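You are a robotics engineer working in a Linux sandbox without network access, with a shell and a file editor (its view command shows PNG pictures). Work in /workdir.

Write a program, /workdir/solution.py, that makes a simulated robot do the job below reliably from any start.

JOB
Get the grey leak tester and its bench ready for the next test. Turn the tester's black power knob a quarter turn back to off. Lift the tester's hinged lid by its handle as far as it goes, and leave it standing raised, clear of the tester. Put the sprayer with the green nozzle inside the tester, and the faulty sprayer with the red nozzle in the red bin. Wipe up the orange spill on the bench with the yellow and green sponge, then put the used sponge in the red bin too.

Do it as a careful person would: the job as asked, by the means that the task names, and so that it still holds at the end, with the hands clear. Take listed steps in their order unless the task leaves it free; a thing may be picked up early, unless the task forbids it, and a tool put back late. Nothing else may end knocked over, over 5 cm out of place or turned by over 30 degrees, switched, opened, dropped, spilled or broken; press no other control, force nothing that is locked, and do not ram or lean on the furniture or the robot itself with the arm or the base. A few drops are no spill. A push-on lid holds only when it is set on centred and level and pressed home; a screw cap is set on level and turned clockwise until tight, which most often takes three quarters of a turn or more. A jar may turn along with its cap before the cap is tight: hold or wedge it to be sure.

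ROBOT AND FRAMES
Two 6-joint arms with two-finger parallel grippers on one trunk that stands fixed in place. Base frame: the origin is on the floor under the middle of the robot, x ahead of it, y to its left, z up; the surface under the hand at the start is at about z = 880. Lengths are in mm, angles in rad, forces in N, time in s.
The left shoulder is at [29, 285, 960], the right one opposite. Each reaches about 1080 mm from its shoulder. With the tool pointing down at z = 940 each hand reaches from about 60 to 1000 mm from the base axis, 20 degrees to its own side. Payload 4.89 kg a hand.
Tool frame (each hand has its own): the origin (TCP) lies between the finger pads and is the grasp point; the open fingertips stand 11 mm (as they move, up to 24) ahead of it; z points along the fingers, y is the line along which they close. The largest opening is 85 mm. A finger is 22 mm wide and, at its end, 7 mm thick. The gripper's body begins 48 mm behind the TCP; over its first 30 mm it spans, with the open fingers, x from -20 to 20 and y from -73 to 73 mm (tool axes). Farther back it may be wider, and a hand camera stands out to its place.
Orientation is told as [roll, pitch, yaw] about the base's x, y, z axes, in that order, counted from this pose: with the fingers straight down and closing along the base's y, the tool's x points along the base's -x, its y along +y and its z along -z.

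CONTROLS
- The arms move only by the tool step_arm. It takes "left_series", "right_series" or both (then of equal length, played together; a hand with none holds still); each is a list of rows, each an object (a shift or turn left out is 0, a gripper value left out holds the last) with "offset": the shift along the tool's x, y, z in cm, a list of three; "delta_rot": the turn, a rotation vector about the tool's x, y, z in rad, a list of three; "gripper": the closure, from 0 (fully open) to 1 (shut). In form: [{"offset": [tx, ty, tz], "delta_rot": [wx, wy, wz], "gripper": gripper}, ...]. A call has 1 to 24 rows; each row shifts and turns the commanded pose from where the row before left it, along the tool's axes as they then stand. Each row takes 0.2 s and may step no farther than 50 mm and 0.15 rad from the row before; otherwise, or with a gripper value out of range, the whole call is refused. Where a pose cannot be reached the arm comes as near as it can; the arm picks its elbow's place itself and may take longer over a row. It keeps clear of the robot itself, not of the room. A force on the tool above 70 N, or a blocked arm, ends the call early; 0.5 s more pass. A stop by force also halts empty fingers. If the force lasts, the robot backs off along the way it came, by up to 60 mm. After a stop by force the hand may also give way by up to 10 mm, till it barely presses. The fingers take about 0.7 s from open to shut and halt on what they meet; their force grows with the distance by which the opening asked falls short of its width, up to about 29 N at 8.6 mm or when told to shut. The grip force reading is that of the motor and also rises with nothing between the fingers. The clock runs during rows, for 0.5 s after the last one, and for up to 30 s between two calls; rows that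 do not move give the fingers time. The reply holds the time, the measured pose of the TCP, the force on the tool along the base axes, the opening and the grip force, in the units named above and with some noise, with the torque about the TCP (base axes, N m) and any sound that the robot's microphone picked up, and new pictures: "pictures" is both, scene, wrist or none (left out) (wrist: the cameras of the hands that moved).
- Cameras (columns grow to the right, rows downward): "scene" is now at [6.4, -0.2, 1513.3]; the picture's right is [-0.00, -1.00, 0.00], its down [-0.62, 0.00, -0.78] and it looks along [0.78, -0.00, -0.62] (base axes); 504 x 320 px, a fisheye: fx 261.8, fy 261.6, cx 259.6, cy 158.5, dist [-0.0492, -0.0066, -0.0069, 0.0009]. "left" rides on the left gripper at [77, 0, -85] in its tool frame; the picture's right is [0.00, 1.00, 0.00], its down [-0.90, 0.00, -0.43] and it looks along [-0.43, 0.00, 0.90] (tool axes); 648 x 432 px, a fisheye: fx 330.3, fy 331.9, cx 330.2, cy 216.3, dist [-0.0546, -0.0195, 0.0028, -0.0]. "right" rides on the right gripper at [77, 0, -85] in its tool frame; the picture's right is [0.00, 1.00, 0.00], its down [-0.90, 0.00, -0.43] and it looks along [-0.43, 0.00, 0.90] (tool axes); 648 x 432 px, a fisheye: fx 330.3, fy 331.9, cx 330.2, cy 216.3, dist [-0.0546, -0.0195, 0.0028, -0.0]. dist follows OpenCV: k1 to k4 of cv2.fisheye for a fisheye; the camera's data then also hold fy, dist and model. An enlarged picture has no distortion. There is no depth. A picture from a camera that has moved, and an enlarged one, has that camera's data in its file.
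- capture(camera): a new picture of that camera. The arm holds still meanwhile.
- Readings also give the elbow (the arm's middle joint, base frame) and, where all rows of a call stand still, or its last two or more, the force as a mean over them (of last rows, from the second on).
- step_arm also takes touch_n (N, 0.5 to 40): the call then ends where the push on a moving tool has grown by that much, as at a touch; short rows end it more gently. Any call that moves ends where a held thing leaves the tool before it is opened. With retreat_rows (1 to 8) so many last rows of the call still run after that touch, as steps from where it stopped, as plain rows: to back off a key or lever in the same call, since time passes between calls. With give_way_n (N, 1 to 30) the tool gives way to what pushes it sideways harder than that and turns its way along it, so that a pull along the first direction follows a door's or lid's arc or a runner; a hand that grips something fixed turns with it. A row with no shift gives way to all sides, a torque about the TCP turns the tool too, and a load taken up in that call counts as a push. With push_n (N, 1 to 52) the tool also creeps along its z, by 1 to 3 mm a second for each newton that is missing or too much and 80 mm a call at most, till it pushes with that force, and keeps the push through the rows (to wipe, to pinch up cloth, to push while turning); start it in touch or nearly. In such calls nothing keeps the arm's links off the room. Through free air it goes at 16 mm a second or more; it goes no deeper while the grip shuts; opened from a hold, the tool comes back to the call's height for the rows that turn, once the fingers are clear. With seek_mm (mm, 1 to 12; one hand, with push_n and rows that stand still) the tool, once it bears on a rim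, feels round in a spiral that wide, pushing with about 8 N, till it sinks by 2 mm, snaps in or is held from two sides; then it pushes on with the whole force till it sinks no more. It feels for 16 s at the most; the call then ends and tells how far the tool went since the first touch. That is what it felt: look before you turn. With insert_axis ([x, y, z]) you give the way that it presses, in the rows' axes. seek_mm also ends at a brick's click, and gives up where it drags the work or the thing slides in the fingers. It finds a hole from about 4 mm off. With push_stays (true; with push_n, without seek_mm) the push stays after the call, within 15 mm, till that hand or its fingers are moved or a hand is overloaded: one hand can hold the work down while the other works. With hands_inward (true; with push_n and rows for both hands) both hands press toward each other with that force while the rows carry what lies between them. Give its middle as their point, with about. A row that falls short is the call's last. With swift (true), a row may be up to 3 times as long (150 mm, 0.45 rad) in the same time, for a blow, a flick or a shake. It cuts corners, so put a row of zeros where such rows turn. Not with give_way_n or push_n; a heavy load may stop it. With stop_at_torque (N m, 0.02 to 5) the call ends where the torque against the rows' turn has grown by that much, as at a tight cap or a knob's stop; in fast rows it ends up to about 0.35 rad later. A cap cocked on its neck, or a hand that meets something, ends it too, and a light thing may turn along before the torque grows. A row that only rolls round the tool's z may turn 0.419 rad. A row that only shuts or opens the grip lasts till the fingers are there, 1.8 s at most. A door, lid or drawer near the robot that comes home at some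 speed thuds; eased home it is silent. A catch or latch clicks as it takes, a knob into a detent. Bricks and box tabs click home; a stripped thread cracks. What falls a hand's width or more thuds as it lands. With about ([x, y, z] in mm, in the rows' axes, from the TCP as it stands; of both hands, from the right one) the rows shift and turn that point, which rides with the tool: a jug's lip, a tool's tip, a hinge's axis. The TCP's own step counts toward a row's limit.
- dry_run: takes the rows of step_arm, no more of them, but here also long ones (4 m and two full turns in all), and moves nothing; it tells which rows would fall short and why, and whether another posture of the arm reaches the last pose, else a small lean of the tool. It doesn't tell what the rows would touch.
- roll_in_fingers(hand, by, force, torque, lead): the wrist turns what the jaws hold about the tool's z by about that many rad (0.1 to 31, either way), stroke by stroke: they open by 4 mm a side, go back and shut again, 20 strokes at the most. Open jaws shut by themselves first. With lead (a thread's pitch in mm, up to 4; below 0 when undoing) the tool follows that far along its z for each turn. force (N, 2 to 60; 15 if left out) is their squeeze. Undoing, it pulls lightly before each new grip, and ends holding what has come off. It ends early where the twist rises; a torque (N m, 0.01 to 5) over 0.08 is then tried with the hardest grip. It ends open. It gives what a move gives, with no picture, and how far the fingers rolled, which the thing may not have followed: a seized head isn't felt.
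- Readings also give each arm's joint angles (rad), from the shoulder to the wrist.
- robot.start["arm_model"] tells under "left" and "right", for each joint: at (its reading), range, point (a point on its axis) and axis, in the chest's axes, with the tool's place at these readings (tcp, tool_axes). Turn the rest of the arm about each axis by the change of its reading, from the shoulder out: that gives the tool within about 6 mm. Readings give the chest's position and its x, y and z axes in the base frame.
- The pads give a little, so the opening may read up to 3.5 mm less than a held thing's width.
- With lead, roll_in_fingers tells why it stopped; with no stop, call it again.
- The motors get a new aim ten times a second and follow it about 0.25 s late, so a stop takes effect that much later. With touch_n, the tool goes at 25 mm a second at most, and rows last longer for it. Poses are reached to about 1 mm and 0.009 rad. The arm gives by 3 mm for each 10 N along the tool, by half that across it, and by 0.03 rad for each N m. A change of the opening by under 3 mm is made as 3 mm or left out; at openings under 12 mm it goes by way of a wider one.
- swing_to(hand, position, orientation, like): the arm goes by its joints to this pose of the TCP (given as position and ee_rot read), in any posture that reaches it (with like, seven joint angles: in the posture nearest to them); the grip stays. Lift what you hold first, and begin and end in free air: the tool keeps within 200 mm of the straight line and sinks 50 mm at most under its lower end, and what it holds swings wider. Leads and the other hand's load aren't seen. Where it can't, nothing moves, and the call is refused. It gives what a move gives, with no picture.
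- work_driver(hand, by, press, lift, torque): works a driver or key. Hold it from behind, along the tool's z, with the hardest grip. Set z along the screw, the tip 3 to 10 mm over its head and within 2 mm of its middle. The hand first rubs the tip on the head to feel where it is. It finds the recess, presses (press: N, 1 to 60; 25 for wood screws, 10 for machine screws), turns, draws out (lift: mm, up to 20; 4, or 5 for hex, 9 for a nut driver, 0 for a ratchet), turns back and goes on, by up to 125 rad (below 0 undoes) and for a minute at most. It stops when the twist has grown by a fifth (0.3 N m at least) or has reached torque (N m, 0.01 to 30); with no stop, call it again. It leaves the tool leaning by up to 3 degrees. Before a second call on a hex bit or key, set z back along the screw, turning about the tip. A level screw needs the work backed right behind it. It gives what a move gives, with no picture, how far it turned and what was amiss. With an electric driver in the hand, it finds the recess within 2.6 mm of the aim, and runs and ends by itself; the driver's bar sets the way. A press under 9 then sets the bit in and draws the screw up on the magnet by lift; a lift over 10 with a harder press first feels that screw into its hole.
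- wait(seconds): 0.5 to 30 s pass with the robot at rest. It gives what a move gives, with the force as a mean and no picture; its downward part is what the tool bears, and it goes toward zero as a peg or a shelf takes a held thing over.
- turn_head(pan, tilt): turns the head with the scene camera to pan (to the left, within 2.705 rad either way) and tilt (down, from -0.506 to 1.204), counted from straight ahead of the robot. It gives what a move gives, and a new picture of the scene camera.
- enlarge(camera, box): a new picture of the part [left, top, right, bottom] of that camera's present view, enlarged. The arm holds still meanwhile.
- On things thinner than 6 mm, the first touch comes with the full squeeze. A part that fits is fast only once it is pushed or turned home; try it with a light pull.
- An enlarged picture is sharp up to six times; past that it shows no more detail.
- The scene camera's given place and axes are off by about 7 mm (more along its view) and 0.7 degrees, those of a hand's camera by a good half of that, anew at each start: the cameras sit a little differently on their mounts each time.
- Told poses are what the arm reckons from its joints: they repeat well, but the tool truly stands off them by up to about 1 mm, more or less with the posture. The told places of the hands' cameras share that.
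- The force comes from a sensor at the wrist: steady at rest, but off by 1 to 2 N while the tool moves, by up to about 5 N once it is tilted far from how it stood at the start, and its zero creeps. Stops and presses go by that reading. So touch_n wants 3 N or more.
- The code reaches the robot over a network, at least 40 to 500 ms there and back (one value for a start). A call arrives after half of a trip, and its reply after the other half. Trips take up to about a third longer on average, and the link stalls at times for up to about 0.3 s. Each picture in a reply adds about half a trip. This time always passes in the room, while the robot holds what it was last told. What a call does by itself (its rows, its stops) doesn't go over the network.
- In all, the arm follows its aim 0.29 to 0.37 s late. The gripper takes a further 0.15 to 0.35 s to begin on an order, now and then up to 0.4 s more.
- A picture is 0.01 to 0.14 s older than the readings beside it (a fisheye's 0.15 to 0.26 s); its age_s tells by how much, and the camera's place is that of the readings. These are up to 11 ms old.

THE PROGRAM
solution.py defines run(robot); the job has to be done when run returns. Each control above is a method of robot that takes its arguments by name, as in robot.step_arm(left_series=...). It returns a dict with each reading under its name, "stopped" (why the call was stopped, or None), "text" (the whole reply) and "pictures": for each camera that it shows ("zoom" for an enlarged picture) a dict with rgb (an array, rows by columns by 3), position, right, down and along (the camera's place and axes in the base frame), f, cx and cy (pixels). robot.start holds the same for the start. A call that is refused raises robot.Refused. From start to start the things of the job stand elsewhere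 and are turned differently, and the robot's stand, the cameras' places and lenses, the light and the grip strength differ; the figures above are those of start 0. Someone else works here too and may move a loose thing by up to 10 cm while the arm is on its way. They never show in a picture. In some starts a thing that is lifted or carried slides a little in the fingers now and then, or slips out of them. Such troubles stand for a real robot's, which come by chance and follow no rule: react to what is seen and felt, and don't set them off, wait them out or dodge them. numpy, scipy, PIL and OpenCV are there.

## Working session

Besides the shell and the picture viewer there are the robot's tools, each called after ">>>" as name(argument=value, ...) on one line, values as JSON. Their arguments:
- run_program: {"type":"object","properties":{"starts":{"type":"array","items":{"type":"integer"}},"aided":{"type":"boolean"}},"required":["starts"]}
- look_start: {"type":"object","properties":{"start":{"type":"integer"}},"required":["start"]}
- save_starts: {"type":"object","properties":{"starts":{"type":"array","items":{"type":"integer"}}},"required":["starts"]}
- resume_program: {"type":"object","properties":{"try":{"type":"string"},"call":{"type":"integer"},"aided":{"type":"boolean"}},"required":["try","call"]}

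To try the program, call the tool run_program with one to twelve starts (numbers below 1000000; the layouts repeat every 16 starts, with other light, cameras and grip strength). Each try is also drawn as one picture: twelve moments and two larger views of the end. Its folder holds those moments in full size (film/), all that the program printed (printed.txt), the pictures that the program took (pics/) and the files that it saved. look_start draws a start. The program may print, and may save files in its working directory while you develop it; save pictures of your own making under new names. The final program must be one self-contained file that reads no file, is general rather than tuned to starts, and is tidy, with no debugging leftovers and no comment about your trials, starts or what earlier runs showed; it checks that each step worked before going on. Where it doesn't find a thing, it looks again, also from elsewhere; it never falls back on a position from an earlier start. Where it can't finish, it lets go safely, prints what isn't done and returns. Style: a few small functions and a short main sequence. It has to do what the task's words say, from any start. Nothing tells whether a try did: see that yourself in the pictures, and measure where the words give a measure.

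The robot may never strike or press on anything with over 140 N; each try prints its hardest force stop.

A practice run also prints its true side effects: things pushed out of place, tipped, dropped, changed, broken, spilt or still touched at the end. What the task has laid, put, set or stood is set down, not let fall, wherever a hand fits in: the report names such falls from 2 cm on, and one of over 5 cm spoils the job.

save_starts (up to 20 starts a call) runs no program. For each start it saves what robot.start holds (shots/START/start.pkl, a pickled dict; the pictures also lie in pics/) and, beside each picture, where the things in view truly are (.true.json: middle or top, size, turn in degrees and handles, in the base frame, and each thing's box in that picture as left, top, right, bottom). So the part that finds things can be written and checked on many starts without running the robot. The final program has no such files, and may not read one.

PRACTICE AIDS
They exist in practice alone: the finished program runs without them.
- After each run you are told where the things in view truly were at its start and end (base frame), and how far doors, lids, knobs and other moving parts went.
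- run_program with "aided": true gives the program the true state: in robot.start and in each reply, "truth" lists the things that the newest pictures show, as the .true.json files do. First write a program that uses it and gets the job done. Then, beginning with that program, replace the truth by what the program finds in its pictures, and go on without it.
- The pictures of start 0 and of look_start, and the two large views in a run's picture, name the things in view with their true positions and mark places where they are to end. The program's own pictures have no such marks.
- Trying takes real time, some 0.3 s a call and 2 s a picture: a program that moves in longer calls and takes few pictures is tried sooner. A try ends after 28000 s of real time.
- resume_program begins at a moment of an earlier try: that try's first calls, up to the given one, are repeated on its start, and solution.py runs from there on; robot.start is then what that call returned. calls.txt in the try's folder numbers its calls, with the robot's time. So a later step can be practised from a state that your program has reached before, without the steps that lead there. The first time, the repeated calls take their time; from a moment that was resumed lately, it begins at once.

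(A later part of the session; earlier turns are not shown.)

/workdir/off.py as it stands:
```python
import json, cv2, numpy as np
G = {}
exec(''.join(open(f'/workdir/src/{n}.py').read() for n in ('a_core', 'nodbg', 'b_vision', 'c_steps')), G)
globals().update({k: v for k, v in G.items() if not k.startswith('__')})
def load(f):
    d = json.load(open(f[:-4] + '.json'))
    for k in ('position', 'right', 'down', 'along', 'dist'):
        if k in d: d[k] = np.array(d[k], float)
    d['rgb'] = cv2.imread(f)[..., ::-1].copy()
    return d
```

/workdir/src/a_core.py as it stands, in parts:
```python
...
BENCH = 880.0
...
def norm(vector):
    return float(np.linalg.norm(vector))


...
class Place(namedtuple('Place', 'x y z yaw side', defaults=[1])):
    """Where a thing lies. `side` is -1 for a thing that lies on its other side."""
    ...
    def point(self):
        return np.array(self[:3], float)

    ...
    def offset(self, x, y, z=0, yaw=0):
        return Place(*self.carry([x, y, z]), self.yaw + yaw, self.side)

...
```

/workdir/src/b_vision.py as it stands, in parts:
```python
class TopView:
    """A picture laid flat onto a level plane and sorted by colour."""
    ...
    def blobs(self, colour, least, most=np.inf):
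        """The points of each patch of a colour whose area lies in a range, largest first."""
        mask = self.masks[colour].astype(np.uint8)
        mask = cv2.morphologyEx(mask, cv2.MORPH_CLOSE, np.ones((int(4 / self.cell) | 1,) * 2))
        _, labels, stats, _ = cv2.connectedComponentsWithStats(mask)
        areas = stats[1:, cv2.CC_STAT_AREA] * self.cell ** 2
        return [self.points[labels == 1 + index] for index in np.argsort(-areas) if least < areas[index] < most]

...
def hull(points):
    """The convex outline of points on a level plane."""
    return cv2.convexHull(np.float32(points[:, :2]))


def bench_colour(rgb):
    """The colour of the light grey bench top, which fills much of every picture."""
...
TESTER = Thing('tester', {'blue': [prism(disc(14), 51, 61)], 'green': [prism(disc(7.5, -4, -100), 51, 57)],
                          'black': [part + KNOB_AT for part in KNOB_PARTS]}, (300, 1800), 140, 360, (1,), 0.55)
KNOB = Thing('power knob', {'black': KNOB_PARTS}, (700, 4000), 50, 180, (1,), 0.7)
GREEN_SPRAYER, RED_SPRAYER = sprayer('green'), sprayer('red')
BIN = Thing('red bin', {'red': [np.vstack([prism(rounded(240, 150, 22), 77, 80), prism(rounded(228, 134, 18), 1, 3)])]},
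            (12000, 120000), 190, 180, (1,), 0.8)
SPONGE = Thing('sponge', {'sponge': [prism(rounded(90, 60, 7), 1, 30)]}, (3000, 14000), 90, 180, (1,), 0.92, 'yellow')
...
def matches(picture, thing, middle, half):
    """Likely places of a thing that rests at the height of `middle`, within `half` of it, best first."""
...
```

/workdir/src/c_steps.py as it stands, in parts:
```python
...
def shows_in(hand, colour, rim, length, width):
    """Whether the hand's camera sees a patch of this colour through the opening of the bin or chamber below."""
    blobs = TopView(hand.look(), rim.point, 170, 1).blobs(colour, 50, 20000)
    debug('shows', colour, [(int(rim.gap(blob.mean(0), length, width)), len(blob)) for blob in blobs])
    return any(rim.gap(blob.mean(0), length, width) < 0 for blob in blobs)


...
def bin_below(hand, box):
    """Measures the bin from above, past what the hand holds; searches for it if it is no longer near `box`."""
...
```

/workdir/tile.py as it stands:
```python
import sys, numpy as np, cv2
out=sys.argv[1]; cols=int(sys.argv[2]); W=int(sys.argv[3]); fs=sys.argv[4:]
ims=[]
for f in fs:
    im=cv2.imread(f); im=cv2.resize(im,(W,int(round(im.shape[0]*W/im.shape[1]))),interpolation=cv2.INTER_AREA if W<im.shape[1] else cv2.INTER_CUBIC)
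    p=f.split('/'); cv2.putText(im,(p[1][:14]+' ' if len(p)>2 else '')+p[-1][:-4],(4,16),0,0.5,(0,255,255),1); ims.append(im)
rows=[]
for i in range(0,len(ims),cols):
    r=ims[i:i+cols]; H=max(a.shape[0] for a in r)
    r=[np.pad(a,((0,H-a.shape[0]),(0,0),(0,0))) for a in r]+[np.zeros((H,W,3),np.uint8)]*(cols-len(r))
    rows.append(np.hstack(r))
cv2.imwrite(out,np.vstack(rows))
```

View /tmp/t.png

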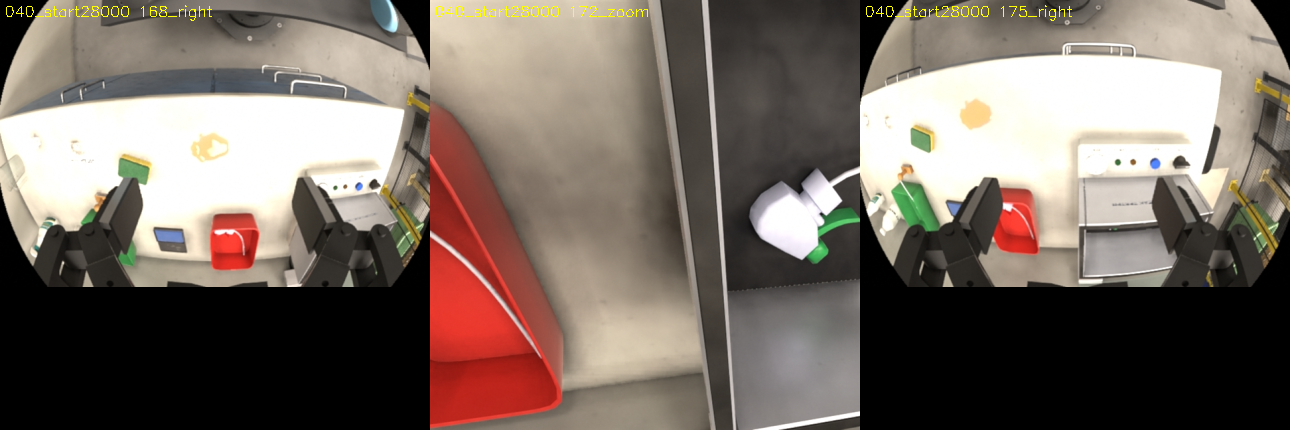

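```bash
cd /workdir && python - <<'EOF'
from off import *
import glob, os
for d in sorted(glob.glob('runs/028_*')+glob.glob('runs/034_*')+glob.glob('runs/035_*')+glob.glob('runs/040_*')):
    out=d[5:].ljust(16)
    for side in ('left','right'):
        fs=sorted(glob.glob(d+f'/pics/*_{side}.png'))
        look=[f for f in fs if abs(json.load(open(f[:-4]+'.json'))['position'][2]-1405)<8]
        cal=[f for f in fs if abs(json.load(open(f[:-4]+'.json'))['position'][2]-1115)<4]
        if not look or not cal: continue
        a=load(look[0])['rgb']; b=load(cal[0])['rgb']
        c=bench_colour(b)
        out+=f' | {side[0]} look {bench_colour(a).astype(int)} clip {(a.max(2)>=253).mean():.2f} mean {a.mean():.0f}; cal {c.astype(int)} {c[0]/c[1]:.2f} {c[2]/c[1]:.2f} mean {b.mean():.0f}'
    print(out)
EOF
```

```text
028_start51      | l look [140 141 135] clip 0.00 mean 103; cal [219 217 197] 1.01 0.91 mean 142 | r look [203 200 185] clip 0.00 mean 120; cal [241 238 222] 1.01 0.93 mean 156
028_start52      | l look [171 166 150] clip 0.00 mean 111; cal [213 205 184] 1.04 0.90 mean 131 | r look [187 181 165] clip 0.00 mean 107; cal [202 196 179] 1.03 0.91 mean 131
028_start53      | l look [172 193 196] clip 0.01 mean 116; cal [178 201 203] 0.89 1.01 mean 124 | r look [199 194 179] clip 0.00 mean 118; cal [204 198 185] 1.03 0.93 mean 128
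028_start54      | l look [181 182 173] clip 0.01 mean 120; cal [206 206 196] 1.00 0.95 mean 135 | r look [164 166 155] clip 0.00 mean 98; cal [185 188 176] 0.98 0.94 mean 119
028_start55      | l look [176 178 166] clip 0.01 mean 122; cal [217 217 203] 1.00 0.94 mean 141 | r look [192 187 174] clip 0.00 mean 109; cal [211 206 193] 1.02 0.94 mean 134
028_start56      | l look [149 148 142] clip 0.00 mean 108; cal [207 204 189] 1.01 0.93 mean 138 | r look [197 199 188] clip 0.00 mean 119; cal [221 224 213] 0.99 0.95 mean 146
028_start57      | l look [148 153 156] clip 0.00 mean 113; cal [210 214 207] 0.98 0.97 mean 142 | r look [209 212 203] clip 0.05 mean 129; cal [206 210 202] 0.98 0.96 mean 142
028_start58      | l look [192 187 171] clip 0.01 mean 122; cal [202 198 180] 1.02 0.91 mean 131 | r look [211 204 181] clip 0.00 mean 124; cal [201 194 173] 1.04 0.89 mean 128
028_start59      | l look [147 145 148] clip 0.00 mean 108; cal [201 197 189] 1.02 0.96 mean 128 | r look [202 199 192] clip 0.00 mean 121; cal [207 204 197] 1.01 0.97 mean 136
028_start61      | l look [185 205 214] clip 0.08 mean 128; cal [191 213 221] 0.90 1.04 mean 138 | r look [193 190 176] clip 0.00 mean 116; cal [203 200 186] 1.01 0.93 mean 128
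028_start62      | l look [188 179 163] clip 0.01 mean 119; cal [209 199 182] 1.05 0.91 mean 136 | r look [203 196 179] clip 0.00 mean 120; cal [218 210 192] 1.04 0.91 mean 138
028_start63      | l look [157 159 149] clip 0.00 mean 108; cal [179 181 169] 0.99 0.93 mean 122 | r look [228 224 205] clip 0.09 mean 131; cal [217 213 195] 1.02 0.92 mean 137
034_start10014   | l look [193 185 171] clip 0.01 mean 120; cal [223 216 200] 1.03 0.93 mean 144 | r look [234 228 211] clip 0.10 mean 136; cal [243 237 220] 1.03 0.93 mean 152
034_start1008    | l look [223 224 212] clip 0.18 mean 144; cal [218 219 208] 1.00 0.95 mean 142 | r look [204 201 187] clip 0.00 mean 122; cal [201 198 186] 1.02 0.94 mean 130
034_start11023   | l look [151 155 151] clip 0.00 mean 106; cal [170 174 168] 0.98 0.97 mean 113 | r look [213 211 197] clip 0.01 mean 124; cal [229 227 212] 1.01 0.93 mean 150
034_start12005   | l look [165 161 149] clip 0.00 mean 103; cal [179 176 162] 1.02 0.92 mean 113 | r look [191 185 170] clip 0.00 mean 115; cal [200 195 179] 1.03 0.92 mean 128
034_start2017    | l look [174 175 164] clip 0.00 mean 115; cal [213 215 202] 0.99 0.94 mean 141 | r look [214 219 211] clip 0.01 mean 130; cal [209 214 207] 0.98 0.97 mean 139
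034_start3010    | l look [214 203 186] clip 0.05 mean 130; cal [217 206 188] 1.05 0.91 mean 132 | r look [207 205 190] clip 0.00 mean 130; cal [191 189 176] 1.01 0.93 mean 119
034_start4005    | l look [233 239 229] clip 0.20 mean 147; cal [241 248 239] 0.97 0.96 mean 162 | r look [188 191 183] clip 0.00 mean 117; cal [182 184 178] 0.99 0.97 mean 121
034_start5012    | l look [191 193 190] clip 0.08 mean 136; cal [215 214 210] 1.00 0.98 mean 143 | r look [249 248 235] clip 0.22 mean 145; cal [225 224 212] 1.00 0.95 mean 148
034_start6022    | l look [192 198 195] clip 0.03 mean 130; cal [209 217 214] 0.96 0.99 mean 145 | r look [195 203 200] clip 0.00 mean 124; cal [218 226 223] 0.96 0.99 mean 146
034_start7031    | l look [171 167 160] clip 0.00 mean 117; cal [207 201 192] 1.03 0.96 mean 139 | r look [174 165 152] clip 0.00 mean 98; cal [185 175 161] 1.06 0.92 mean 117
034_start8044    | l look [189 185 169] clip 0.08 mean 129; cal [219 214 195] 1.02 0.91 mean 142 | r look [252 246 223] clip 0.25 mean 143; cal [253 245 224] 1.03 0.91 mean 159
034_start9005    | l look [196 192 178] clip 0.00 mean 121; cal [214 209 192] 1.02 0.92 mean 139 | r look [181 176 160] clip 0.00 mean 107; cal [191 185 169] 1.03 0.91 mean 120
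035_start100001  | l look [254 254 253] clip 0.26 mean 158; cal [255 254 234] 1.00 0.92 mean 170 | r look [241 230 209] clip 0.15 mean 136; cal [253 244 224] 1.04 0.92 mean 157
035_start123456  | l look [209 202 177] clip 0.07 mean 127; cal [236 228 201] 1.04 0.88 mean 144 | r look [194 188 167] clip 0.00 mean 116; cal [199 193 172] 1.03 0.89 mean 128
035_start200002  | l look [174 183 181] clip 0.00 mean 113; cal [193 202 199] 0.96 0.99 mean 127 | r look [171 166 156] clip 0.00 mean 105; cal [208 203 192] 1.02 0.95 mean 128
035_start300007  | l look [179 177 169] clip 0.01 mean 122; cal [210 207 197] 1.01 0.95 mean 140 | r look [211 202 184] clip 0.00 mean 119; cal [226 216 198] 1.05 0.92 mean 142
035_start400008  | l look [160 158 153] clip 0.00 mean 119; cal [199 193 181] 1.03 0.94 mean 131 | r look [202 206 195] clip 0.02 mean 124; cal [235 240 230] 0.98 0.96 mean 157
035_start500009  | l look [146 150 148] clip 0.00 mean 109; cal [195 197 187] 0.99 0.95 mean 133 | r look [182 185 179] clip 0.00 mean 109; cal [214 217 212] 0.99 0.98 mean 142
035_start600010  | l look [184 182 169] clip 0.00 mean 120; cal [192 190 177] 1.01 0.93 mean 125 | r look [206 209 197] clip 0.00 mean 125; cal [210 212 202] 0.99 0.95 mean 134
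035_start654321  | l look [156 167 165] clip 0.01 mean 111; cal [193 206 203] 0.94 0.99 mean 133 | r look [213 211 195] clip 0.01 mean 124; cal [192 190 178] 1.01 0.94 mean 126
035_start700011  | l look [158 161 162] clip 0.00 mean 120; cal [224 227 221] 0.99 0.97 mean 153 | r look [185 183 176] clip 0.00 mean 113; cal [210 208 203] 1.01 0.98 mean 145
035_start777777  | l look [187 180 162] clip 0.05 mean 120; cal [236 227 203] 1.04 0.89 mean 144 | r look [165 162 144] clip 0.00 mean 95; cal [197 193 173] 1.02 0.90 mean 126
035_start800012  | l look [151 156 148] clip 0.00 mean 106; cal [190 195 184] 0.97 0.94 mean 126 | r look [192 189 174] clip 0.00 mean 111; cal [209 206 190] 1.01 0.92 mean 135
035_start900003  | l look [147 144 140] clip 0.00 mean 107; cal [201 199 190] 1.01 0.95 mean 139 | r look [197 192 178] clip 0.00 mean 117; cal [222 217 201] 1.02 0.93 mean 144
040_start210000  | l look [199 197 181] clip 0.02 mean 124; cal [200 199 183] 1.01 0.92 mean 127 | r look [190 190 176] clip 0.00 mean 116; cal [194 193 180] 1.01 0.93 mean 127
040_start220001  | l look [172 172 161] clip 0.00 mean 117; cal [196 195 183] 1.01 0.94 mean 127 | r look [205 200 185] clip 0.00 mean 121; cal [196 191 177] 1.03 0.93 mean 129
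040_start230002  | l look [188 194 184] clip 0.01 mean 123; cal [197 203 192] 0.97 0.95 mean 128 | r look [196 194 178] clip 0.00 mean 121; cal [203 201 186] 1.01 0.93 mean 127
040_start240003  | l look [169 171 173] clip 0.08 mean 127; cal [228 229 224] 1.00 0.98 mean 148 | r look [230 235 238] clip 0.21 mean 138; cal [241 248 251] 0.97 1.01 mean 164
040_start250004  | l look [164 156 143] clip 0.00 mean 105; cal [216 206 190] 1.05 0.92 mean 138 | r look [222 210 193] clip 0.06 mean 128; cal [253 241 221] 1.05 0.92 mean 161
040_start260005  | l look [222 220 207] clip 0.15 mean 139; cal [234 231 217] 1.01 0.94 mean 146 | r look [227 226 208] clip 0.06 mean 136; cal [203 201 186] 1.01 0.93 mean 130
040_start270006  | l look [169 176 173] clip 0.00 mean 113; cal [207 215 213] 0.96 0.99 mean 133 | r look [213 215 205] clip 0.02 mean 134; cal [210 211 203] 1.00 0.96 mean 140
040_start280007  | l look [176 169 152] clip 0.00 mean 116; cal [255 247 224] 1.03 0.91 mean 163 | r look [255 255 254] clip 0.31 mean 157; cal [255 255 255] 1.00 1.00 mean 181
040_start290008  | l look [179 180 176] clip 0.12 mean 132; cal [237 236 221] 1.00 0.94 mean 154 | r look [203 201 191] clip 0.00 mean 122; cal [236 233 225] 1.01 0.97 mean 154
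040_start310009  | l look [163 159 155] clip 0.02 mean 122; cal [234 228 215] 1.03 0.94 mean 155 | r look [233 225 203] clip 0.17 mean 135; cal [246 239 218] 1.03 0.91 mean 160
040_start320010  | l look [185 181 168] clip 0.00 mean 119; cal [200 196 182] 1.02 0.93 mean 131 | r look [155 151 142] clip 0.00 mean 97; cal [175 171 161] 1.02 0.94 mean 115
040_start330011  | l look [185 184 179] clip 0.15 mean 135; cal [226 223 209] 1.01 0.94 mean 147 | r look [231 229 207] clip 0.15 mean 135; cal [252 249 229] 1.01 0.92 mean 164
```

```bash
cd /workdir && python - <<'EOF'
from off import *
import glob, os
for d in ('runs/040_start280007','runs/040_start240003','runs/035_start100001','runs/034_start4005','runs/040_start320010'):
    print(d)
    print('  ', '; '.join(f"{os.path.basename(f)[:5]} {int(bench_colour(load(f)['rgb'])[1])}/{load(f)['rgb'].mean():.0f}" for f in sorted(glob.glob(d+'/pics/*.png')) if 'scene' not in f))
EOF
P=runs/040_start280007/pics; Q=runs/035_start100001/pics; python tile.py /tmp/t.png 4 320 $P/116_zoom.png $P/122_zoom.png $P/127_zoom.png $P/149_zoom.png $P/107_right.png $P/141_right.png $P/153_right.png $P/165_right.png
```

```text
runs/040_start280007
   000_l 156/115; 000_r 255/163; 002_l 172/126; 004_r 254/156; 009_l 169/116; 011_z 199/144; 015_l 247/163; 018_l 229/164; 022_l 217/150; 028_z 177/125; 047_z 198/157; 074_l 193/133; 076_z 190/170; 081_z 189/149; 099_l 125/86; 104_r 255/181; 107_r 255/198; 110_r 255/188; 114_r 255/157; 116_z 233/150; 120_r 255/163; 122_z 244/170; 127_z 238/179; 130_z 230/174; 141_r 237/147; 144_r 249/147; 147_r 254/153; 149_z 191/114; 153_r 253/149; 163_r 236/138; 165_r 230/136; 168_r 255/156; 172_z 151/115; 175_r 255/162
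runs/040_start240003
   000_l 150/111; 000_r 200/136; 002_l 167/124; 004_r 215/141; 009_l 171/127; 012_z 215/155; 016_l 229/148; 019_l 224/154; 023_l 242/163; 029_z 193/132; 050_z 167/131; 078_l 172/128; 080_z 201/153; 085_z 191/141; 103_l 132/95; 108_r 248/164; 111_r 248/172; 114_r 240/163; 118_r 235/138; 120_z 201/116; 124_r 231/137; 127_z 238/177; 130_r 237/145; 132_z 230/188; 134_z 240/213; 138_r 254/162; 140_z 101/75; 143_r 247/154; 145_z 225/165
runs/035_start100001
   000_l 191/138; 000_r 241/147; 002_l 179/130; 004_r 228/142; 009_l 254/158; 011_z 226/162; 015_l 254/170; 019_l 255/185; 022_l 255/180; 026_z 222/157; 043_z 204/162; 070_l 243/150; 072_z 229/208; 076_z 196/157; 091_l 103/75; 096_r 244/157; 100_r 255/179; 103_r 253/167; 106_r 230/136; 109_z 211/116; 113_r 240/141; 115_z 216/141; 120_z 198/149; 123_z 195/146; 134_r 215/136; 137_r 217/137; 147_r 224/135; 150_r 209/128; 153_r 253/149; 156_z 232/181; 160_z 250/206; 163_r 253/155; 166_z 221/191; 171_r 243/142; 173_z 202/144; 176_z 197/123; 194_z 216/171; 197_r 160/108; 205_r 153/90; 209_r 202/121; 211_r 220/131
runs/034_start4005
   000_l 202/138; 000_r 182/126; 002_l 194/133; 004_r 194/135; 009_l 239/147; 011_z 203/148; 015_l 248/162; 018_l 241/169; 022_l 250/171; 026_z 211/145; 042_z 204/161; 069_l 208/131; 071_z 212/192; 075_z 188/141; 090_l 100/74; 095_r 184/121; 099_r 201/141; 102_r 197/133; 106_r 191/117; 108_z 154/89; 112_r 185/113; 114_z 176/125; 119_z 150/112; 122_z 161/121; 133_r 139/88; 136_r 152/96; 146_r 158/98; 149_r 150/93; 152_r 204/126; 155_z 173/147; 160_r 183/112; 162_z 170/112; 165_z 138/92; 168_z 129/77; 187_z 174/137; 190_r 122/77; 198_r 131/69; 202_r 169/99; 204_r 159/93
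runs/040_start320010
   000_l 158/106; 000_r 149/97; 002_l 154/103; 004_r 163/106; 009_l 181/119; 011_z 156/118; 015_l 196/131; 018_l 196/140; 022_l 189/133; 028_z 138/97; 047_z 149/116; 074_l 167/109; 076_z 149/139; 081_z 148/119; 098_l 99/70; 103_r 171/115; 106_r 173/123; 110_r 170/117; 113_r 151/97; 115_z 128/78; 120_r 157/101; 122_z 152/111; 127_z 122/89; 137_r 138/87; 148_r 145/86; 150_r 145/86; 153_r 158/101; 156_z 141/119; 161_r 140/89; 163_z 128/105; 167_z 135/95; 186_z 144/112; 189_r 109/64; 197_r 120/59; 201_r 147/81; 203_r 156/85
```

View /tmp/t.png

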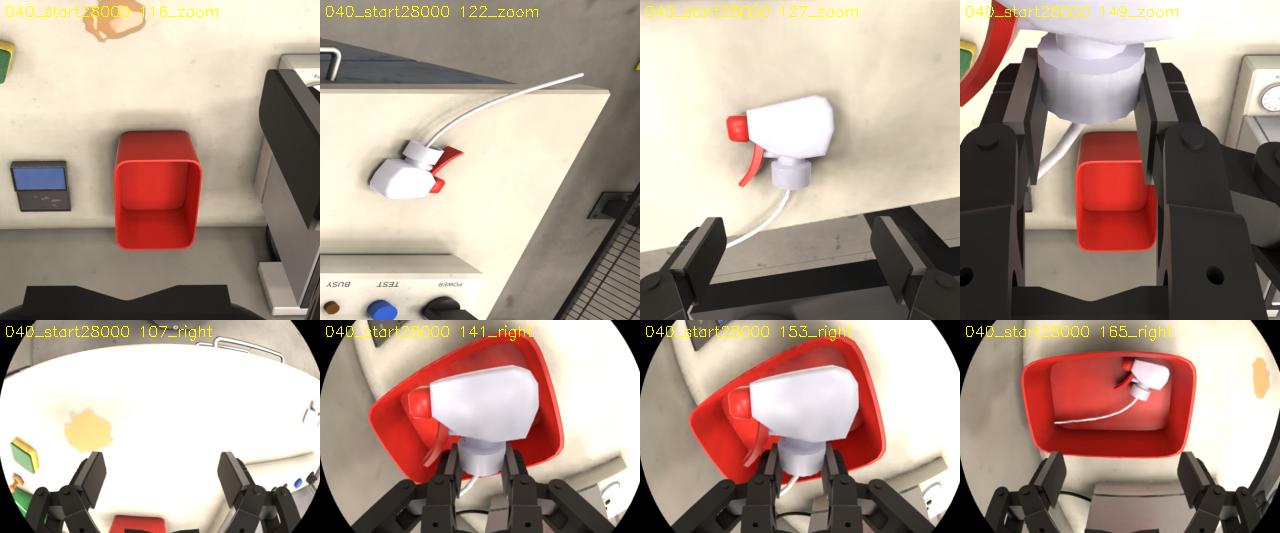

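>>> save_starts(starts=[5000,5001,5002,5003,5004,5005,5006,5007,5008,5009,5010,5011,5013,5014,5015,5016,5017,5018,5019,5020])

```text
shots/5000: start.pkl, pics/000_scene.true.json, pics/000_right.true.json, pics/000_left.true.json
shots/5001: start.pkl, pics/000_scene.true.json, pics/000_right.true.json, pics/000_left.true.json
shots/5002: start.pkl, pics/000_scene.true.json, pics/000_right.true.json, pics/000_left.true.json
shots/5003: start.pkl, pics/000_scene.true.json, pics/000_right.true.json, pics/000_left.true.json
shots/5004: start.pkl, pics/000_scene.true.json, pics/000_right.true.json, pics/000_left.true.json
shots/5005: start.pkl, pics/000_scene.true.json, pics/000_right.true.json, pics/000_left.true.json
shots/5006: start.pkl, pics/000_scene.true.json, pics/000_right.true.json, pics/000_left.true.json
shots/5007: start.pkl, pics/000_scene.true.json, pics/000_right.true.json, pics/000_left.true.json
shots/5008: start.pkl, pics/000_scene.true.json, pics/000_right.true.json, pics/000_left.true.json
shots/5009: start.pkl, pics/000_scene.true.json, pics/000_right.true.json, pics/000_left.true.json
shots/5010: start.pkl, pics/000_scene.true.json, pics/000_right.true.json, pics/000_left.true.json
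shots/5011: start.pkl, pics/000_scene.true.json, pics/000_right.true.json, pics/000_left.true.json
shots/5013: start.pkl, pics/000_scene.true.json, pics/000_right.true.json, pics/000_left.true.json
shots/5014: start.pkl, pics/000_scene.true.json, pics/000_right.true.json, pics/000_left.true.json
shots/5015: start.pkl, pics/000_scene.true.json, pics/000_right.true.json, pics/000_left.true.json
shots/5016: start.pkl, pics/000_scene.true.json, pics/000_right.true.json, pics/000_left.true.json
shots/5017: start.pkl, pics/000_scene.true.json, pics/000_right.true.json, pics/000_left.true.json
shots/5018: start.pkl, pics/000_scene.true.json, pics/000_right.true.json, pics/000_left.true.json
shots/5019: start.pkl, pics/000_scene.true.json, pics/000_right.true.json, pics/000_left.true.json
shots/5020: start.pkl, pics/000_scene.true.json, pics/000_right.true.json, pics/000_left.true.json
```

```bash
cd /workdir && cat > bed.py <<'EOF'
"""Offline test bed: labels the saved pictures by role."""
import glob, json, os, pickle, numpy as np
from off import *
T=[(598,335,706,-399),(648,385,465,-360),(498,385,504,-344),(698,335,720,-178),(648,335,611,-496),(598,385,654,-51),(598,335,505,-357),(648,335,592,-443),(698,335,532,-420),(698,335,675,-314),(598,335,555,-348),(698,385,676,-265),(648,285,765,-441),(598,385,686,-322),(598,285,642,-489),(648,335,675,-207)]
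def truth(n):
    t=T[n%16]
    return dict(tester=(t[0],t[1]-75),knob=t[:2],green=(t[0]-141.5,t[1]-331.5),red=(t[0]-193,t[1]-65),bin=(t[0]+237,t[1]-486),sponge=t[2:],spill=(t[0]-118,t[1]-558),chamber=(t[0]+160,t[1]-115))
def items(pattern):
    out=[]
    for d in sorted(glob.glob(pattern)):
        tr=truth(int(d.split('start')[1])); arm='left'; stage=0
        for f in sorted(glob.glob(d+'/pics/*.png')):
            b=os.path.basename(f)
            if b<'005' : continue
            j=json.load(open(f[:-4]+'.json')); pos=np.array(j['position'])
            if 'zoom' in b:
                p=load(f); h,w=p['rgb'].shape[:2]
                ray=np.array(p['along'])+p['right']*(w/2-p['cx'])/p['f']+p['down']*(h/2-p['cy'])/p['f']
                c=pos+ray*(880-pos[2])/ray[2]
                names=['tester','knob','green'] if arm=='left' else ['bin','red','sponge','spill']
                k=min(names,key=lambda k:norm(c[:2]-tr[k]))
                if norm(c[:2]-tr[k])<(45 if k!='bin' else 120): out.append((f,'zoom',k,tr))
            else:
                arm=b[4:-4]
                if abs(pos[2]-1405)<25: out.append((f,'look',arm,tr))
                elif arm=='right' and norm(pos[:2]-tr['bin'])<170: out.append((f,'bin',int(pos[2]),tr))
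    return out
def augment(p,level,cast=None):
    """Rescales so that the bench has this green level and this cast."""
    rgb=p['rgb'].astype(np.float32); px=rgb[::4,::4].reshape(-1,3); px=px[px.min(1)>0.7*px.max(1)]; l=px.sum(1); lo,hi=np.percentile(l,[55,90]); c=np.median(px[(l>=lo)&(l<=hi)],0)
    gain=np.array([cast[0],1,cast[1]])*level/c if cast else level/c[1]
    return dict(p,rgb=np.clip(rgb*gain+0.5,0,255).astype(np.uint8))
if __name__=='__main__':
    from collections import Counter
    it=items('runs/035_*')+items('runs/040_*')
    print(Counter((a[1],a[2] if a[1]!='bin' else a[2]//20*20) for a in it))
EOF
python bed.py
```

```text
Counter({('look', 'right'): 102, ('bin', 1160): 64, ('bin', 1100): 54, ('look', 'left'): 49, ('zoom', 'sponge'): 48, ('zoom', 'spill'): 46, ('zoom', 'red'): 41, ('zoom', 'tester'): 38, ('zoom', 'green'): 37, ('zoom', 'bin'): 26, ('bin', 1140): 26, ('zoom', 'knob'): 24, ('bin', 1040): 18, ('bin', 1020): 4, ('bin', 1080): 1})
```

>>> save_starts(starts=[5021,5022,5023,5024,5025,5026,5027,5028,5029,5030,5031,5032,5033,5034,5035,5036,5037,5038,5039,5040])

```text
shots/5021: start.pkl, pics/000_scene.true.json, pics/000_right.true.json, pics/000_left.true.json
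shots/5022: start.pkl, pics/000_scene.true.json, pics/000_right.true.json, pics/000_left.true.json
shots/5023: start.pkl, pics/000_scene.true.json, pics/000_right.true.json, pics/000_left.true.json
shots/5024: start.pkl, pics/000_scene.true.json, pics/000_right.true.json, pics/000_left.true.json
shots/5025: start.pkl, pics/000_scene.true.json, pics/000_right.true.json, pics/000_left.true.json
shots/5026: start.pkl, pics/000_scene.true.json, pics/000_right.true.json, pics/000_left.true.json
shots/5027: start.pkl, pics/000_scene.true.json, pics/000_right.true.json, pics/000_left.true.json
shots/5028: start.pkl, pics/000_scene.true.json, pics/000_right.true.json, pics/000_left.true.json
shots/5029: start.pkl, pics/000_scene.true.json, pics/000_right.true.json, pics/000_left.true.json
shots/5030: start.pkl, pics/000_scene.true.json, pics/000_right.true.json, pics/000_left.true.json
shots/5031: start.pkl, pics/000_scene.true.json, pics/000_right.true.json, pics/000_left.true.json
shots/5032: start.pkl, pics/000_scene.true.json, pics/000_right.true.json, pics/000_left.true.json
shots/5033: start.pkl, pics/000_scene.true.json, pics/000_right.true.json, pics/000_left.true.json
shots/5034: start.pkl, pics/000_scene.true.json, pics/000_right.true.json, pics/000_left.true.json
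shots/5035: start.pkl, pics/000_scene.true.json, pics/000_right.true.json, pics/000_left.true.json
shots/5036: start.pkl, pics/000_scene.true.json, pics/000_right.true.json, pics/000_left.true.json
shots/5037: start.pkl, pics/000_scene.true.json, pics/000_right.true.json, pics/000_left.true.json
shots/5038: start.pkl, pics/000_scene.true.json, pics/000_right.true.json, pics/000_left.true.json
shots/5039: start.pkl, pics/000_scene.true.json, pics/000_right.true.json, pics/000_left.true.json
shots/5040: start.pkl, pics/000_scene.true.json, pics/000_right.true.json, pics/000_left.true.json
```

>>> save_starts(starts=[5041,5042,5043,5044,5045,5046,5047,5048,5049,5050,5051,5052,5053,5054,5055,5056,5057,5058,5059,5060])

```text
shots/5041: start.pkl, pics/000_scene.true.json, pics/000_right.true.json, pics/000_left.true.json
shots/5042: start.pkl, pics/000_scene.true.json, pics/000_right.true.json, pics/000_left.true.json
shots/5043: start.pkl, pics/000_scene.true.json, pics/000_right.true.json, pics/000_left.true.json
shots/5044: start.pkl, pics/000_scene.true.json, pics/000_right.true.json, pics/000_left.true.json
shots/5045: start.pkl, pics/000_scene.true.json, pics/000_right.true.json, pics/000_left.true.json
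shots/5046: start.pkl, pics/000_scene.true.json, pics/000_right.true.json, pics/000_left.true.json
shots/5047: start.pkl, pics/000_scene.true.json, pics/000_right.true.json, pics/000_left.true.json
shots/5048: start.pkl, pics/000_scene.true.json, pics/000_right.true.json, pics/000_left.true.json
shots/5049: start.pkl, pics/000_scene.true.json, pics/000_right.true.json, pics/000_left.true.json
shots/5050: start.pkl, pics/000_scene.true.json, pics/000_right.true.json, pics/000_left.true.json
shots/5051: start.pkl, pics/000_scene.true.json, pics/000_right.true.json, pics/000_left.true.json
shots/5052: start.pkl, pics/000_scene.true.json, pics/000_right.true.json, pics/000_left.true.json
shots/5053: start.pkl, pics/000_scene.true.json, pics/000_right.true.json, pics/000_left.true.json
shots/5054: start.pkl, pics/000_scene.true.json, pics/000_right.true.json, pics/000_left.true.json
shots/5055: start.pkl, pics/000_scene.true.json, pics/000_right.true.json, pics/000_left.true.json
shots/5056: start.pkl, pics/000_scene.true.json, pics/000_right.true.json, pics/000_left.true.json
shots/5057: start.pkl, pics/000_scene.true.json, pics/000_right.true.json, pics/000_left.true.json
shots/5058: start.pkl, pics/000_scene.true.json, pics/000_right.true.json, pics/000_left.true.json
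shots/5059: start.pkl, pics/000_scene.true.json, pics/000_right.true.json, pics/000_left.true.json
shots/5060: start.pkl, pics/000_scene.true.json, pics/000_right.true.json, pics/000_left.true.json
```

>>> save_starts(starts=[5061,5062,5063,5064,5065,5066,5067,5068,5069,5070,5071,5072,5073,5074,5075,5076,5077,5078,5079,5080])

```text
shots/5061: start.pkl, pics/000_scene.true.json, pics/000_right.true.json, pics/000_left.true.json
shots/5062: start.pkl, pics/000_scene.true.json, pics/000_right.true.json, pics/000_left.true.json
shots/5063: start.pkl, pics/000_scene.true.json, pics/000_right.true.json, pics/000_left.true.json
shots/5064: start.pkl, pics/000_scene.true.json, pics/000_right.true.json, pics/000_left.true.json
shots/5065: start.pkl, pics/000_scene.true.json, pics/000_right.true.json, pics/000_left.true.json
shots/5066: start.pkl, pics/000_scene.true.json, pics/000_right.true.json, pics/000_left.true.json
shots/5067: start.pkl, pics/000_scene.true.json, pics/000_right.true.json, pics/000_left.true.json
shots/5068: start.pkl, pics/000_scene.true.json, pics/000_right.true.json, pics/000_left.true.json
shots/5069: start.pkl, pics/000_scene.true.json, pics/000_right.true.json, pics/000_left.true.json
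shots/5070: start.pkl, pics/000_scene.true.json, pics/000_right.true.json, pics/000_left.true.json
shots/5071: start.pkl, pics/000_scene.true.json, pics/000_right.true.json, pics/000_left.true.json
shots/5072: start.pkl, pics/000_scene.true.json, pics/000_right.true.json, pics/000_left.true.json
shots/5073: start.pkl, pics/000_scene.true.json, pics/000_right.true.json, pics/000_left.true.json
shots/5074: start.pkl, pics/000_scene.true.json, pics/000_right.true.json, pics/000_left.true.json
shots/5075: start.pkl, pics/000_scene.true.json, pics/000_right.true.json, pics/000_left.true.json
shots/5076: start.pkl, pics/000_scene.true.json, pics/000_right.true.json, pics/000_left.true.json
shots/5077: start.pkl, pics/000_scene.true.json, pics/000_right.true.json, pics/000_left.true.json
shots/5078: start.pkl, pics/000_scene.true.json, pics/000_right.true.json, pics/000_left.true.json
shots/5079: start.pkl, pics/000_scene.true.json, pics/000_right.true.json, pics/000_left.true.json
shots/5080: start.pkl, pics/000_scene.true.json, pics/000_right.true.json, pics/000_left.true.json
```

>>> save_starts(starts=[5081,5082,5083,5084,5085,5086,5087,5088,5089,5090,5091,5092,5093,5094,5095,5096,5097,5098,5099,5100])

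```text
shots/5081: start.pkl, pics/000_scene.true.json, pics/000_right.true.json, pics/000_left.true.json
shots/5082: start.pkl, pics/000_scene.true.json, pics/000_right.true.json, pics/000_left.true.json
shots/5083: start.pkl, pics/000_scene.true.json, pics/000_right.true.json, pics/000_left.true.json
shots/5084: start.pkl, pics/000_scene.true.json, pics/000_right.true.json, pics/000_left.true.json
shots/5085: start.pkl, pics/000_scene.true.json, pics/000_right.true.json, pics/000_left.true.json
shots/5086: start.pkl, pics/000_scene.true.json, pics/000_right.true.json, pics/000_left.true.json
shots/5087: start.pkl, pics/000_scene.true.json, pics/000_right.true.json, pics/000_left.true.json
shots/5088: start.pkl, pics/000_scene.true.json, pics/000_right.true.json, pics/000_left.true.json
shots/5089: start.pkl, pics/000_scene.true.json, pics/000_right.true.json, pics/000_left.true.json
shots/5090: start.pkl, pics/000_scene.true.json, pics/000_right.true.json, pics/000_left.true.json
shots/5091: start.pkl, pics/000_scene.true.json, pics/000_right.true.json, pics/000_left.true.json
shots/5092: start.pkl, pics/000_scene.true.json, pics/000_right.true.json, pics/000_left.true.json
shots/5093: start.pkl, pics/000_scene.true.json, pics/000_right.true.json, pics/000_left.true.json
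shots/5094: start.pkl, pics/000_scene.true.json, pics/000_right.true.json, pics/000_left.true.json
shots/5095: start.pkl, pics/000_scene.true.json, pics/000_right.true.json, pics/000_left.true.json
shots/5096: start.pkl, pics/000_scene.true.json, pics/000_right.true.json, pics/000_left.true.json
shots/5097: start.pkl, pics/000_scene.true.json, pics/000_right.true.json, pics/000_left.true.json
shots/5098: start.pkl, pics/000_scene.true.json, pics/000_right.true.json, pics/000_left.true.json
shots/5099: start.pkl, pics/000_scene.true.json, pics/000_right.true.json, pics/000_left.true.json
shots/5100: start.pkl, pics/000_scene.true.json, pics/000_right.true.json, pics/000_left.true.json
```

```bash
cd /workdir && cat > survey.py <<'EOF'
from off import *
import glob
rows=[]
for d in sorted(glob.glob('shots/5???'))+['runs/040_start280007','runs/040_start240003','runs/035_start100001']:
    for side in ('left','right'):
        im=cv2.imread(f'{d}/pics/000_{side}.png')[...,::-1].astype(np.float32)
        px=im[::2,::2].reshape(-1,3); px=px[(px.min(1)>0.7*px.max(1))]
        l=px.sum(1); lo,hi=np.percentile(l,[55,90]); lev=np.median(px[(l>=lo)&(l<=hi)],0)[1]
        u=px[px.max(1)<250]; u=u[np.argsort(u.sum(1))][-len(u)//3:]; c=np.median(u,0)
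        g=im.mean(2); noise=np.median(np.abs(g-cv2.GaussianBlur(g,(0,0),1))[100:200,200:450])
        sharp=np.percentile(np.hypot(cv2.Sobel(cv2.GaussianBlur(g,(0,0),.5),-1,1,0),cv2.Sobel(cv2.GaussianBlur(g,(0,0),.5),-1,0,1)),99.5)/lev
        rows.append((d.split('/')[1][-6:]+side[0],im.mean(),lev,c[0]/c[1],c[2]/c[1],noise/lev*100,sharp))
for k,name in enumerate(['mean','level','R/G','B/G','noise','sharp'],1):
    s=sorted(rows,key=lambda r:r[k]); print(name,'median %.2f'%s[len(s)//2][k],'| low',' '.join(f'{r[0]}:{r[k]:.2f}' for r in s[:6]),'| high',' '.join(f'{r[0]}:{r[k]:.2f}' for r in s[-9:]))
EOF
python survey.py
```

```text
mean median 118.75 | low 5052l:79.70 5013l:91.22 5082l:96.81 5040l:98.29 5014r:98.33 5043l:98.99 | high 5069r:139.97 5051r:141.29 5067r:141.40 5072r:144.11 5035r:144.81 100001r:147.36 5099r:148.19 5026r:149.61 280007r:162.71
level median 174.00 | low 5052l:114.00 5013l:132.00 5001l:134.00 5043l:135.00 5082l:136.00 5040l:140.00 | high 5067r:216.00 5058r:218.00 5069r:229.00 5099r:231.00 5072r:233.00 5026r:238.00 100001r:240.00 5035r:252.00 280007r:255.00
R/G median 1.01 | low 5086l:0.93 5025l:0.94 5095r:0.95 5021l:0.95 5050l:0.95 5099l:0.95 | high 5002l:1.07 5091r:1.07 5018l:1.07 5074l:1.08 5049l:1.08 5023r:1.08 5096r:1.08 5091l:1.12 5064l:1.12
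B/G median 0.94 | low 5091l:0.86 5091r:0.88 5064l:0.88 5059l:0.89 5030r:0.89 5040r:0.89 | high 5086l:1.00 5054l:1.00 5025l:1.01 5088l:1.01 5099l:1.01 240003r:1.01 5060l:1.01 5010l:1.02 5081l:1.02
noise median 0.44 | low 280007r:0.09 5038r:0.20 5045r:0.20 5058r:0.20 5026r:0.22 5022r:0.22 | high 5020l:0.86 5008l:0.90 5083l:0.97 5052l:0.97 5007l:0.97 5047l:1.01 5016l:1.02 5073l:1.04 5096l:1.04
sharp median 2.28 | low 5078r:1.54 5006r:1.62 5037r:1.64 5060r:1.64 5041r:1.67 5062r:1.71 | high 5043l:2.95 5057l:2.96 5048l:2.96 5016l:2.98 5013l:2.98 5001l:3.01 5091l:3.03 5081l:3.05 5035l:3.25
```

```bash
cd /workdir && cat > ev.py <<'EOF'
import sys
from bed import *
from multiprocessing import Pool
from collections import defaultdict
cv2.setNumThreads(1)
TH=dict(tester=TESTER,knob=KNOB,green=GREEN_SPRAYER,red=RED_SPRAYER,bin=BIN,sponge=SPONGE)
COLD,WARM=(0.93,1.03),(1.1,0.87)
def one(item):
    f,role,k,tr=item; p0=load(f); res=[]
    natural=(p0['rgb'].max(2)>252).mean()<0.08
    if role=='zoom':
        augs=[None]+([(238,COLD),(252,COLD),(245,WARM),(262,WARM)] if natural else []); base=None
        for a in augs:
            p=augment(p0,*a) if a else p0; m=np.array([*tr[k],880.])
            if k=='spill':
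                b=[b for b in TopView(p,m,140,1).blobs('orange',10) if norm(b.mean(0)-m)<80]
                area=cv2.contourArea(hull(np.vstack(b))) if b else 0
                if a is None: base=area
                res.append(('spill ratio' if base>3000 else 'left over',a,area/base if base>3000 else area,f)); continue
            r=matches(p,TH[k],m,1.5*TH[k].radius)
            if a is None:
                if not r or r[0][0]<TH[k].least_match-0.1: res.append((k+' zoom',a,r[0][0] if r else 0,f)); break
                base=r[0][1]
            res.append((k+' zoom',a,r[0][0] if r else 0,f))
            if a and r: res.append((k+' shift',a,-norm(r[0][1].point-base.point),f))
    elif role=='look':
        for a in [None]+([(255,COLD),(295,COLD),(295,WARM)] if natural else []):
            p=augment(p0,*a) if a else p0
            for name in (['tester','green'] if k=='left' else ['bin','red','sponge']):
                r=[g for _,g in matches(p,TH[name],np.array([650,-50,BENCH]),650) if norm(g.point[:2]-[29,285 if k=='left' else -285])<1100]
                rank=next((i for i,g in enumerate(r) if norm(g.point[:2]-tr[name])<70),9)
                if a is None and rank==9: tr=dict(tr,**{name+'gone':1})
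                if name+'gone' not in tr: res.append((name+' rank',a,-rank,f))
            if k=='right':
                o=spill_outlines(p); hit=[i for i,h in enumerate(o) if norm(h.mean((0,1))-tr['spill'])<50]
                res.append(('spill rank',a,-hit[0] if hit else -9,f))
                if hit: res.append(('spill area',a,cv2.contourArea(o[hit[0]])/6300,f))
    else:
        box=Place(*tr['bin'],880,0)
        for a in [None]+([(235,COLD),(260,COLD),(260,WARM)] if natural else []):
            p=augment(p0,*a) if a else p0
            class H: look=staticmethod(lambda:p)
            G['find']=lambda *a: None
            got=[]; G['debug']=lambda *a: got.append(a)
            bin_below(H,box); res.append(('bin below',a,got[0][1],f))
            if k>1135:
                for c in ('pale','sponge'):
                    s=shows_in(H,c,box.offset(0,0,80),226,131)
                    if a is None: tr=dict(tr,**{c+'seen':s})
                    if a: res.append((c+' same',a,float(s==tr[c+'seen']),f))
    return res
if 'spill_outlines' not in G:
    def spill_outlines(p): return [h for h in sorted(map(hull,TopView(p,[650,-50,BENCH],650,2).blobs('orange',300)),key=cv2.contourArea,reverse=True)]
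if __name__=='__main__':
    it=[i for pat in sys.argv[2:] for i in items(pat) if i[1] in sys.argv[1]]
    R=defaultdict(lambda: defaultdict(list))
    for res in Pool(2).imap_unordered(one,it):
        for name,a,v,f in res: R[name][a].append((v,f))
    for name in sorted(R):
        print(name.ljust(13),end='')
        for a in sorted(R[name],key=lambda a:(a[1],a[0]) if a else ((0,),0)):
            v=np.sort([x[0] for x in R[name][a]]); lab='nat' if a is None else f"{a[0]}{'c' if a[1]==COLD else 'w'}"
            print(f" | {lab}: {v[0]:.2f} {v[len(v)//10]:.2f} {np.median(v):.2f}"+(f' {v[-1]:.2f}' if name in('left over','spill ratio','spill area') else ''),end='')
        print()
    pickle.dump({k:dict(v) for k,v in R.items()},open('/tmp/ev.pkl','wb'))
EOF
export OMP_NUM_THREADS=1 OPENBLAS_NUM_THREADS=1; time python ev.py zoom,look,bin 'runs/040_start2[1-7]*' 'runs/040_start280007' 'runs/035_start[2-4]*'
```

```text
bin below     | nat: 0.79 0.93 0.95 | 235c: 0.91 0.92 0.94 | 260c: 0.85 0.89 0.94 | 260w: 0.75 0.79 0.92
bin rank      | nat: 0.00 0.00 0.00 | 255c: 0.00 0.00 0.00 | 295c: 0.00 0.00 0.00 | 295w: 0.00 0.00 0.00
bin shift     | 238c: -1.20 -0.82 -0.02 | 252c: -1.19 -0.84 -0.10 | 245w: -8.59 -3.59 -1.56 | 262w: -3.51 -2.45 -1.34
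bin zoom      | nat: 0.00 0.95 0.98 | 238c: 0.95 0.97 0.98 | 252c: 0.95 0.97 0.98 | 245w: 0.95 0.97 0.98 | 262w: 0.95 0.97 0.98
green rank    | nat: 0.00 0.00 0.00 | 255c: -1.00 -1.00 0.00 | 295c: -1.00 -1.00 -1.00 | 295w: 0.00 0.00 0.00
green shift   | 238c: -44.56 -44.03 -24.21 | 252c: -44.27 -44.23 -38.88 | 245w: -5.18 -1.88 -0.49 | 262w: -4.91 -4.82 -0.77
green zoom    | nat: 0.73 0.73 0.92 | 238c: 0.50 0.51 0.76 | 252c: 0.46 0.48 0.72 | 245w: 0.71 0.73 0.92 | 262w: 0.71 0.71 0.92
knob shift    | 238c: -0.59 -0.42 -0.03 | 252c: -1.15 -0.42 -0.08 | 245w: -1.20 -1.06 -0.26 | 262w: -1.36 -1.24 -0.37
knob zoom     | nat: 0.86 0.87 0.88 | 238c: 0.86 0.87 0.88 | 252c: 0.86 0.86 0.88 | 245w: 0.85 0.86 0.88 | 262w: 0.83 0.84 0.86
left over     | nat: 0.00 0.00 0.00 0.00 | 238c: 0.00 0.00 0.00 0.00 | 252c: 0.00 0.00 0.00 0.00 | 245w: 0.00 0.00 81.50 425.50 | 262w: 0.00 0.00 0.00 9688.00
pale same     | 235c: 1.00 1.00 1.00 | 260c: 1.00 1.00 1.00 | 260w: 0.00 0.00 0.00
red rank      | nat: 0.00 0.00 0.00 | 255c: 0.00 0.00 0.00 | 295c: 0.00 0.00 0.00 | 295w: -9.00 -9.00 0.00
red shift     | 238c: -9.15 -6.00 -0.59 | 252c: -9.02 -6.55 -0.69 | 245w: -0.90 -0.86 -0.35 | 262w: -1.60 -1.60 -0.87
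red zoom      | nat: 0.69 0.70 0.91 | 238c: 0.67 0.68 0.70 | 252c: 0.64 0.66 0.68 | 245w: 0.70 0.71 0.91 | 262w: 0.62 0.82 0.91
spill area    | nat: 0.79 0.89 0.92 1.01 | 255c: 0.60 0.65 0.84 0.90 | 295c: 0.05 0.11 0.65 0.78
spill rank    | nat: -9.00 -2.00 0.00 | 255c: -1.00 0.00 0.00 | 295c: -9.00 -9.00 -1.00 | 295w: -9.00 -9.00 -9.00
spill ratio   | nat: 1.00 1.00 1.00 1.00 | 238c: 1.00 1.00 1.00 1.00 | 252c: 0.99 0.99 0.99 1.00 | 245w: 1.02 1.02 1.02 1.03 | 262w: 1.04 1.04 1.04 1.05
sponge rank   | nat: 0.00 0.00 0.00 | 255c: 0.00 0.00 0.00 | 295c: 0.00 0.00 0.00 | 295w: 0.00 0.00 0.00
sponge same   | 235c: 1.00 1.00 1.00 | 260c: 1.00 1.00 1.00 | 260w: 1.00 1.00 1.00
sponge shift  | 238c: -4.61 -1.23 -0.02 | 252c: -0.92 -0.89 -0.05 | 245w: -2.56 -1.95 -0.87 | 262w: -13.77 -13.00 -1.75
sponge zoom   | nat: 0.92 0.92 0.96 | 238c: 0.92 0.92 0.96 | 252c: 0.92 0.92 0.96 | 245w: 0.00 0.92 0.96 | 262w: 0.00 0.00 0.86
tester rank   | nat: 0.00 0.00 0.00 | 255c: 0.00 0.00 0.00 | 295c: -9.00 0.00 0.00 | 295w: 0.00 0.00 0.00
tester shift  | 238c: -0.62 -0.03 -0.02 | 252c: -1.73 -0.70 -0.06 | 245w: -1.24 -0.57 -0.06 | 262w: -1.16 -1.06 -0.20
tester zoom   | nat: 0.76 0.81 0.88 | 238c: 0.76 0.80 0.88 | 252c: 0.76 0.81 0.89 | 245w: 0.75 0.80 0.88 | 262w: 0.74 0.79 0.87
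real	1m44.527s
user	3m3.899s
sys	0m18.871s
```

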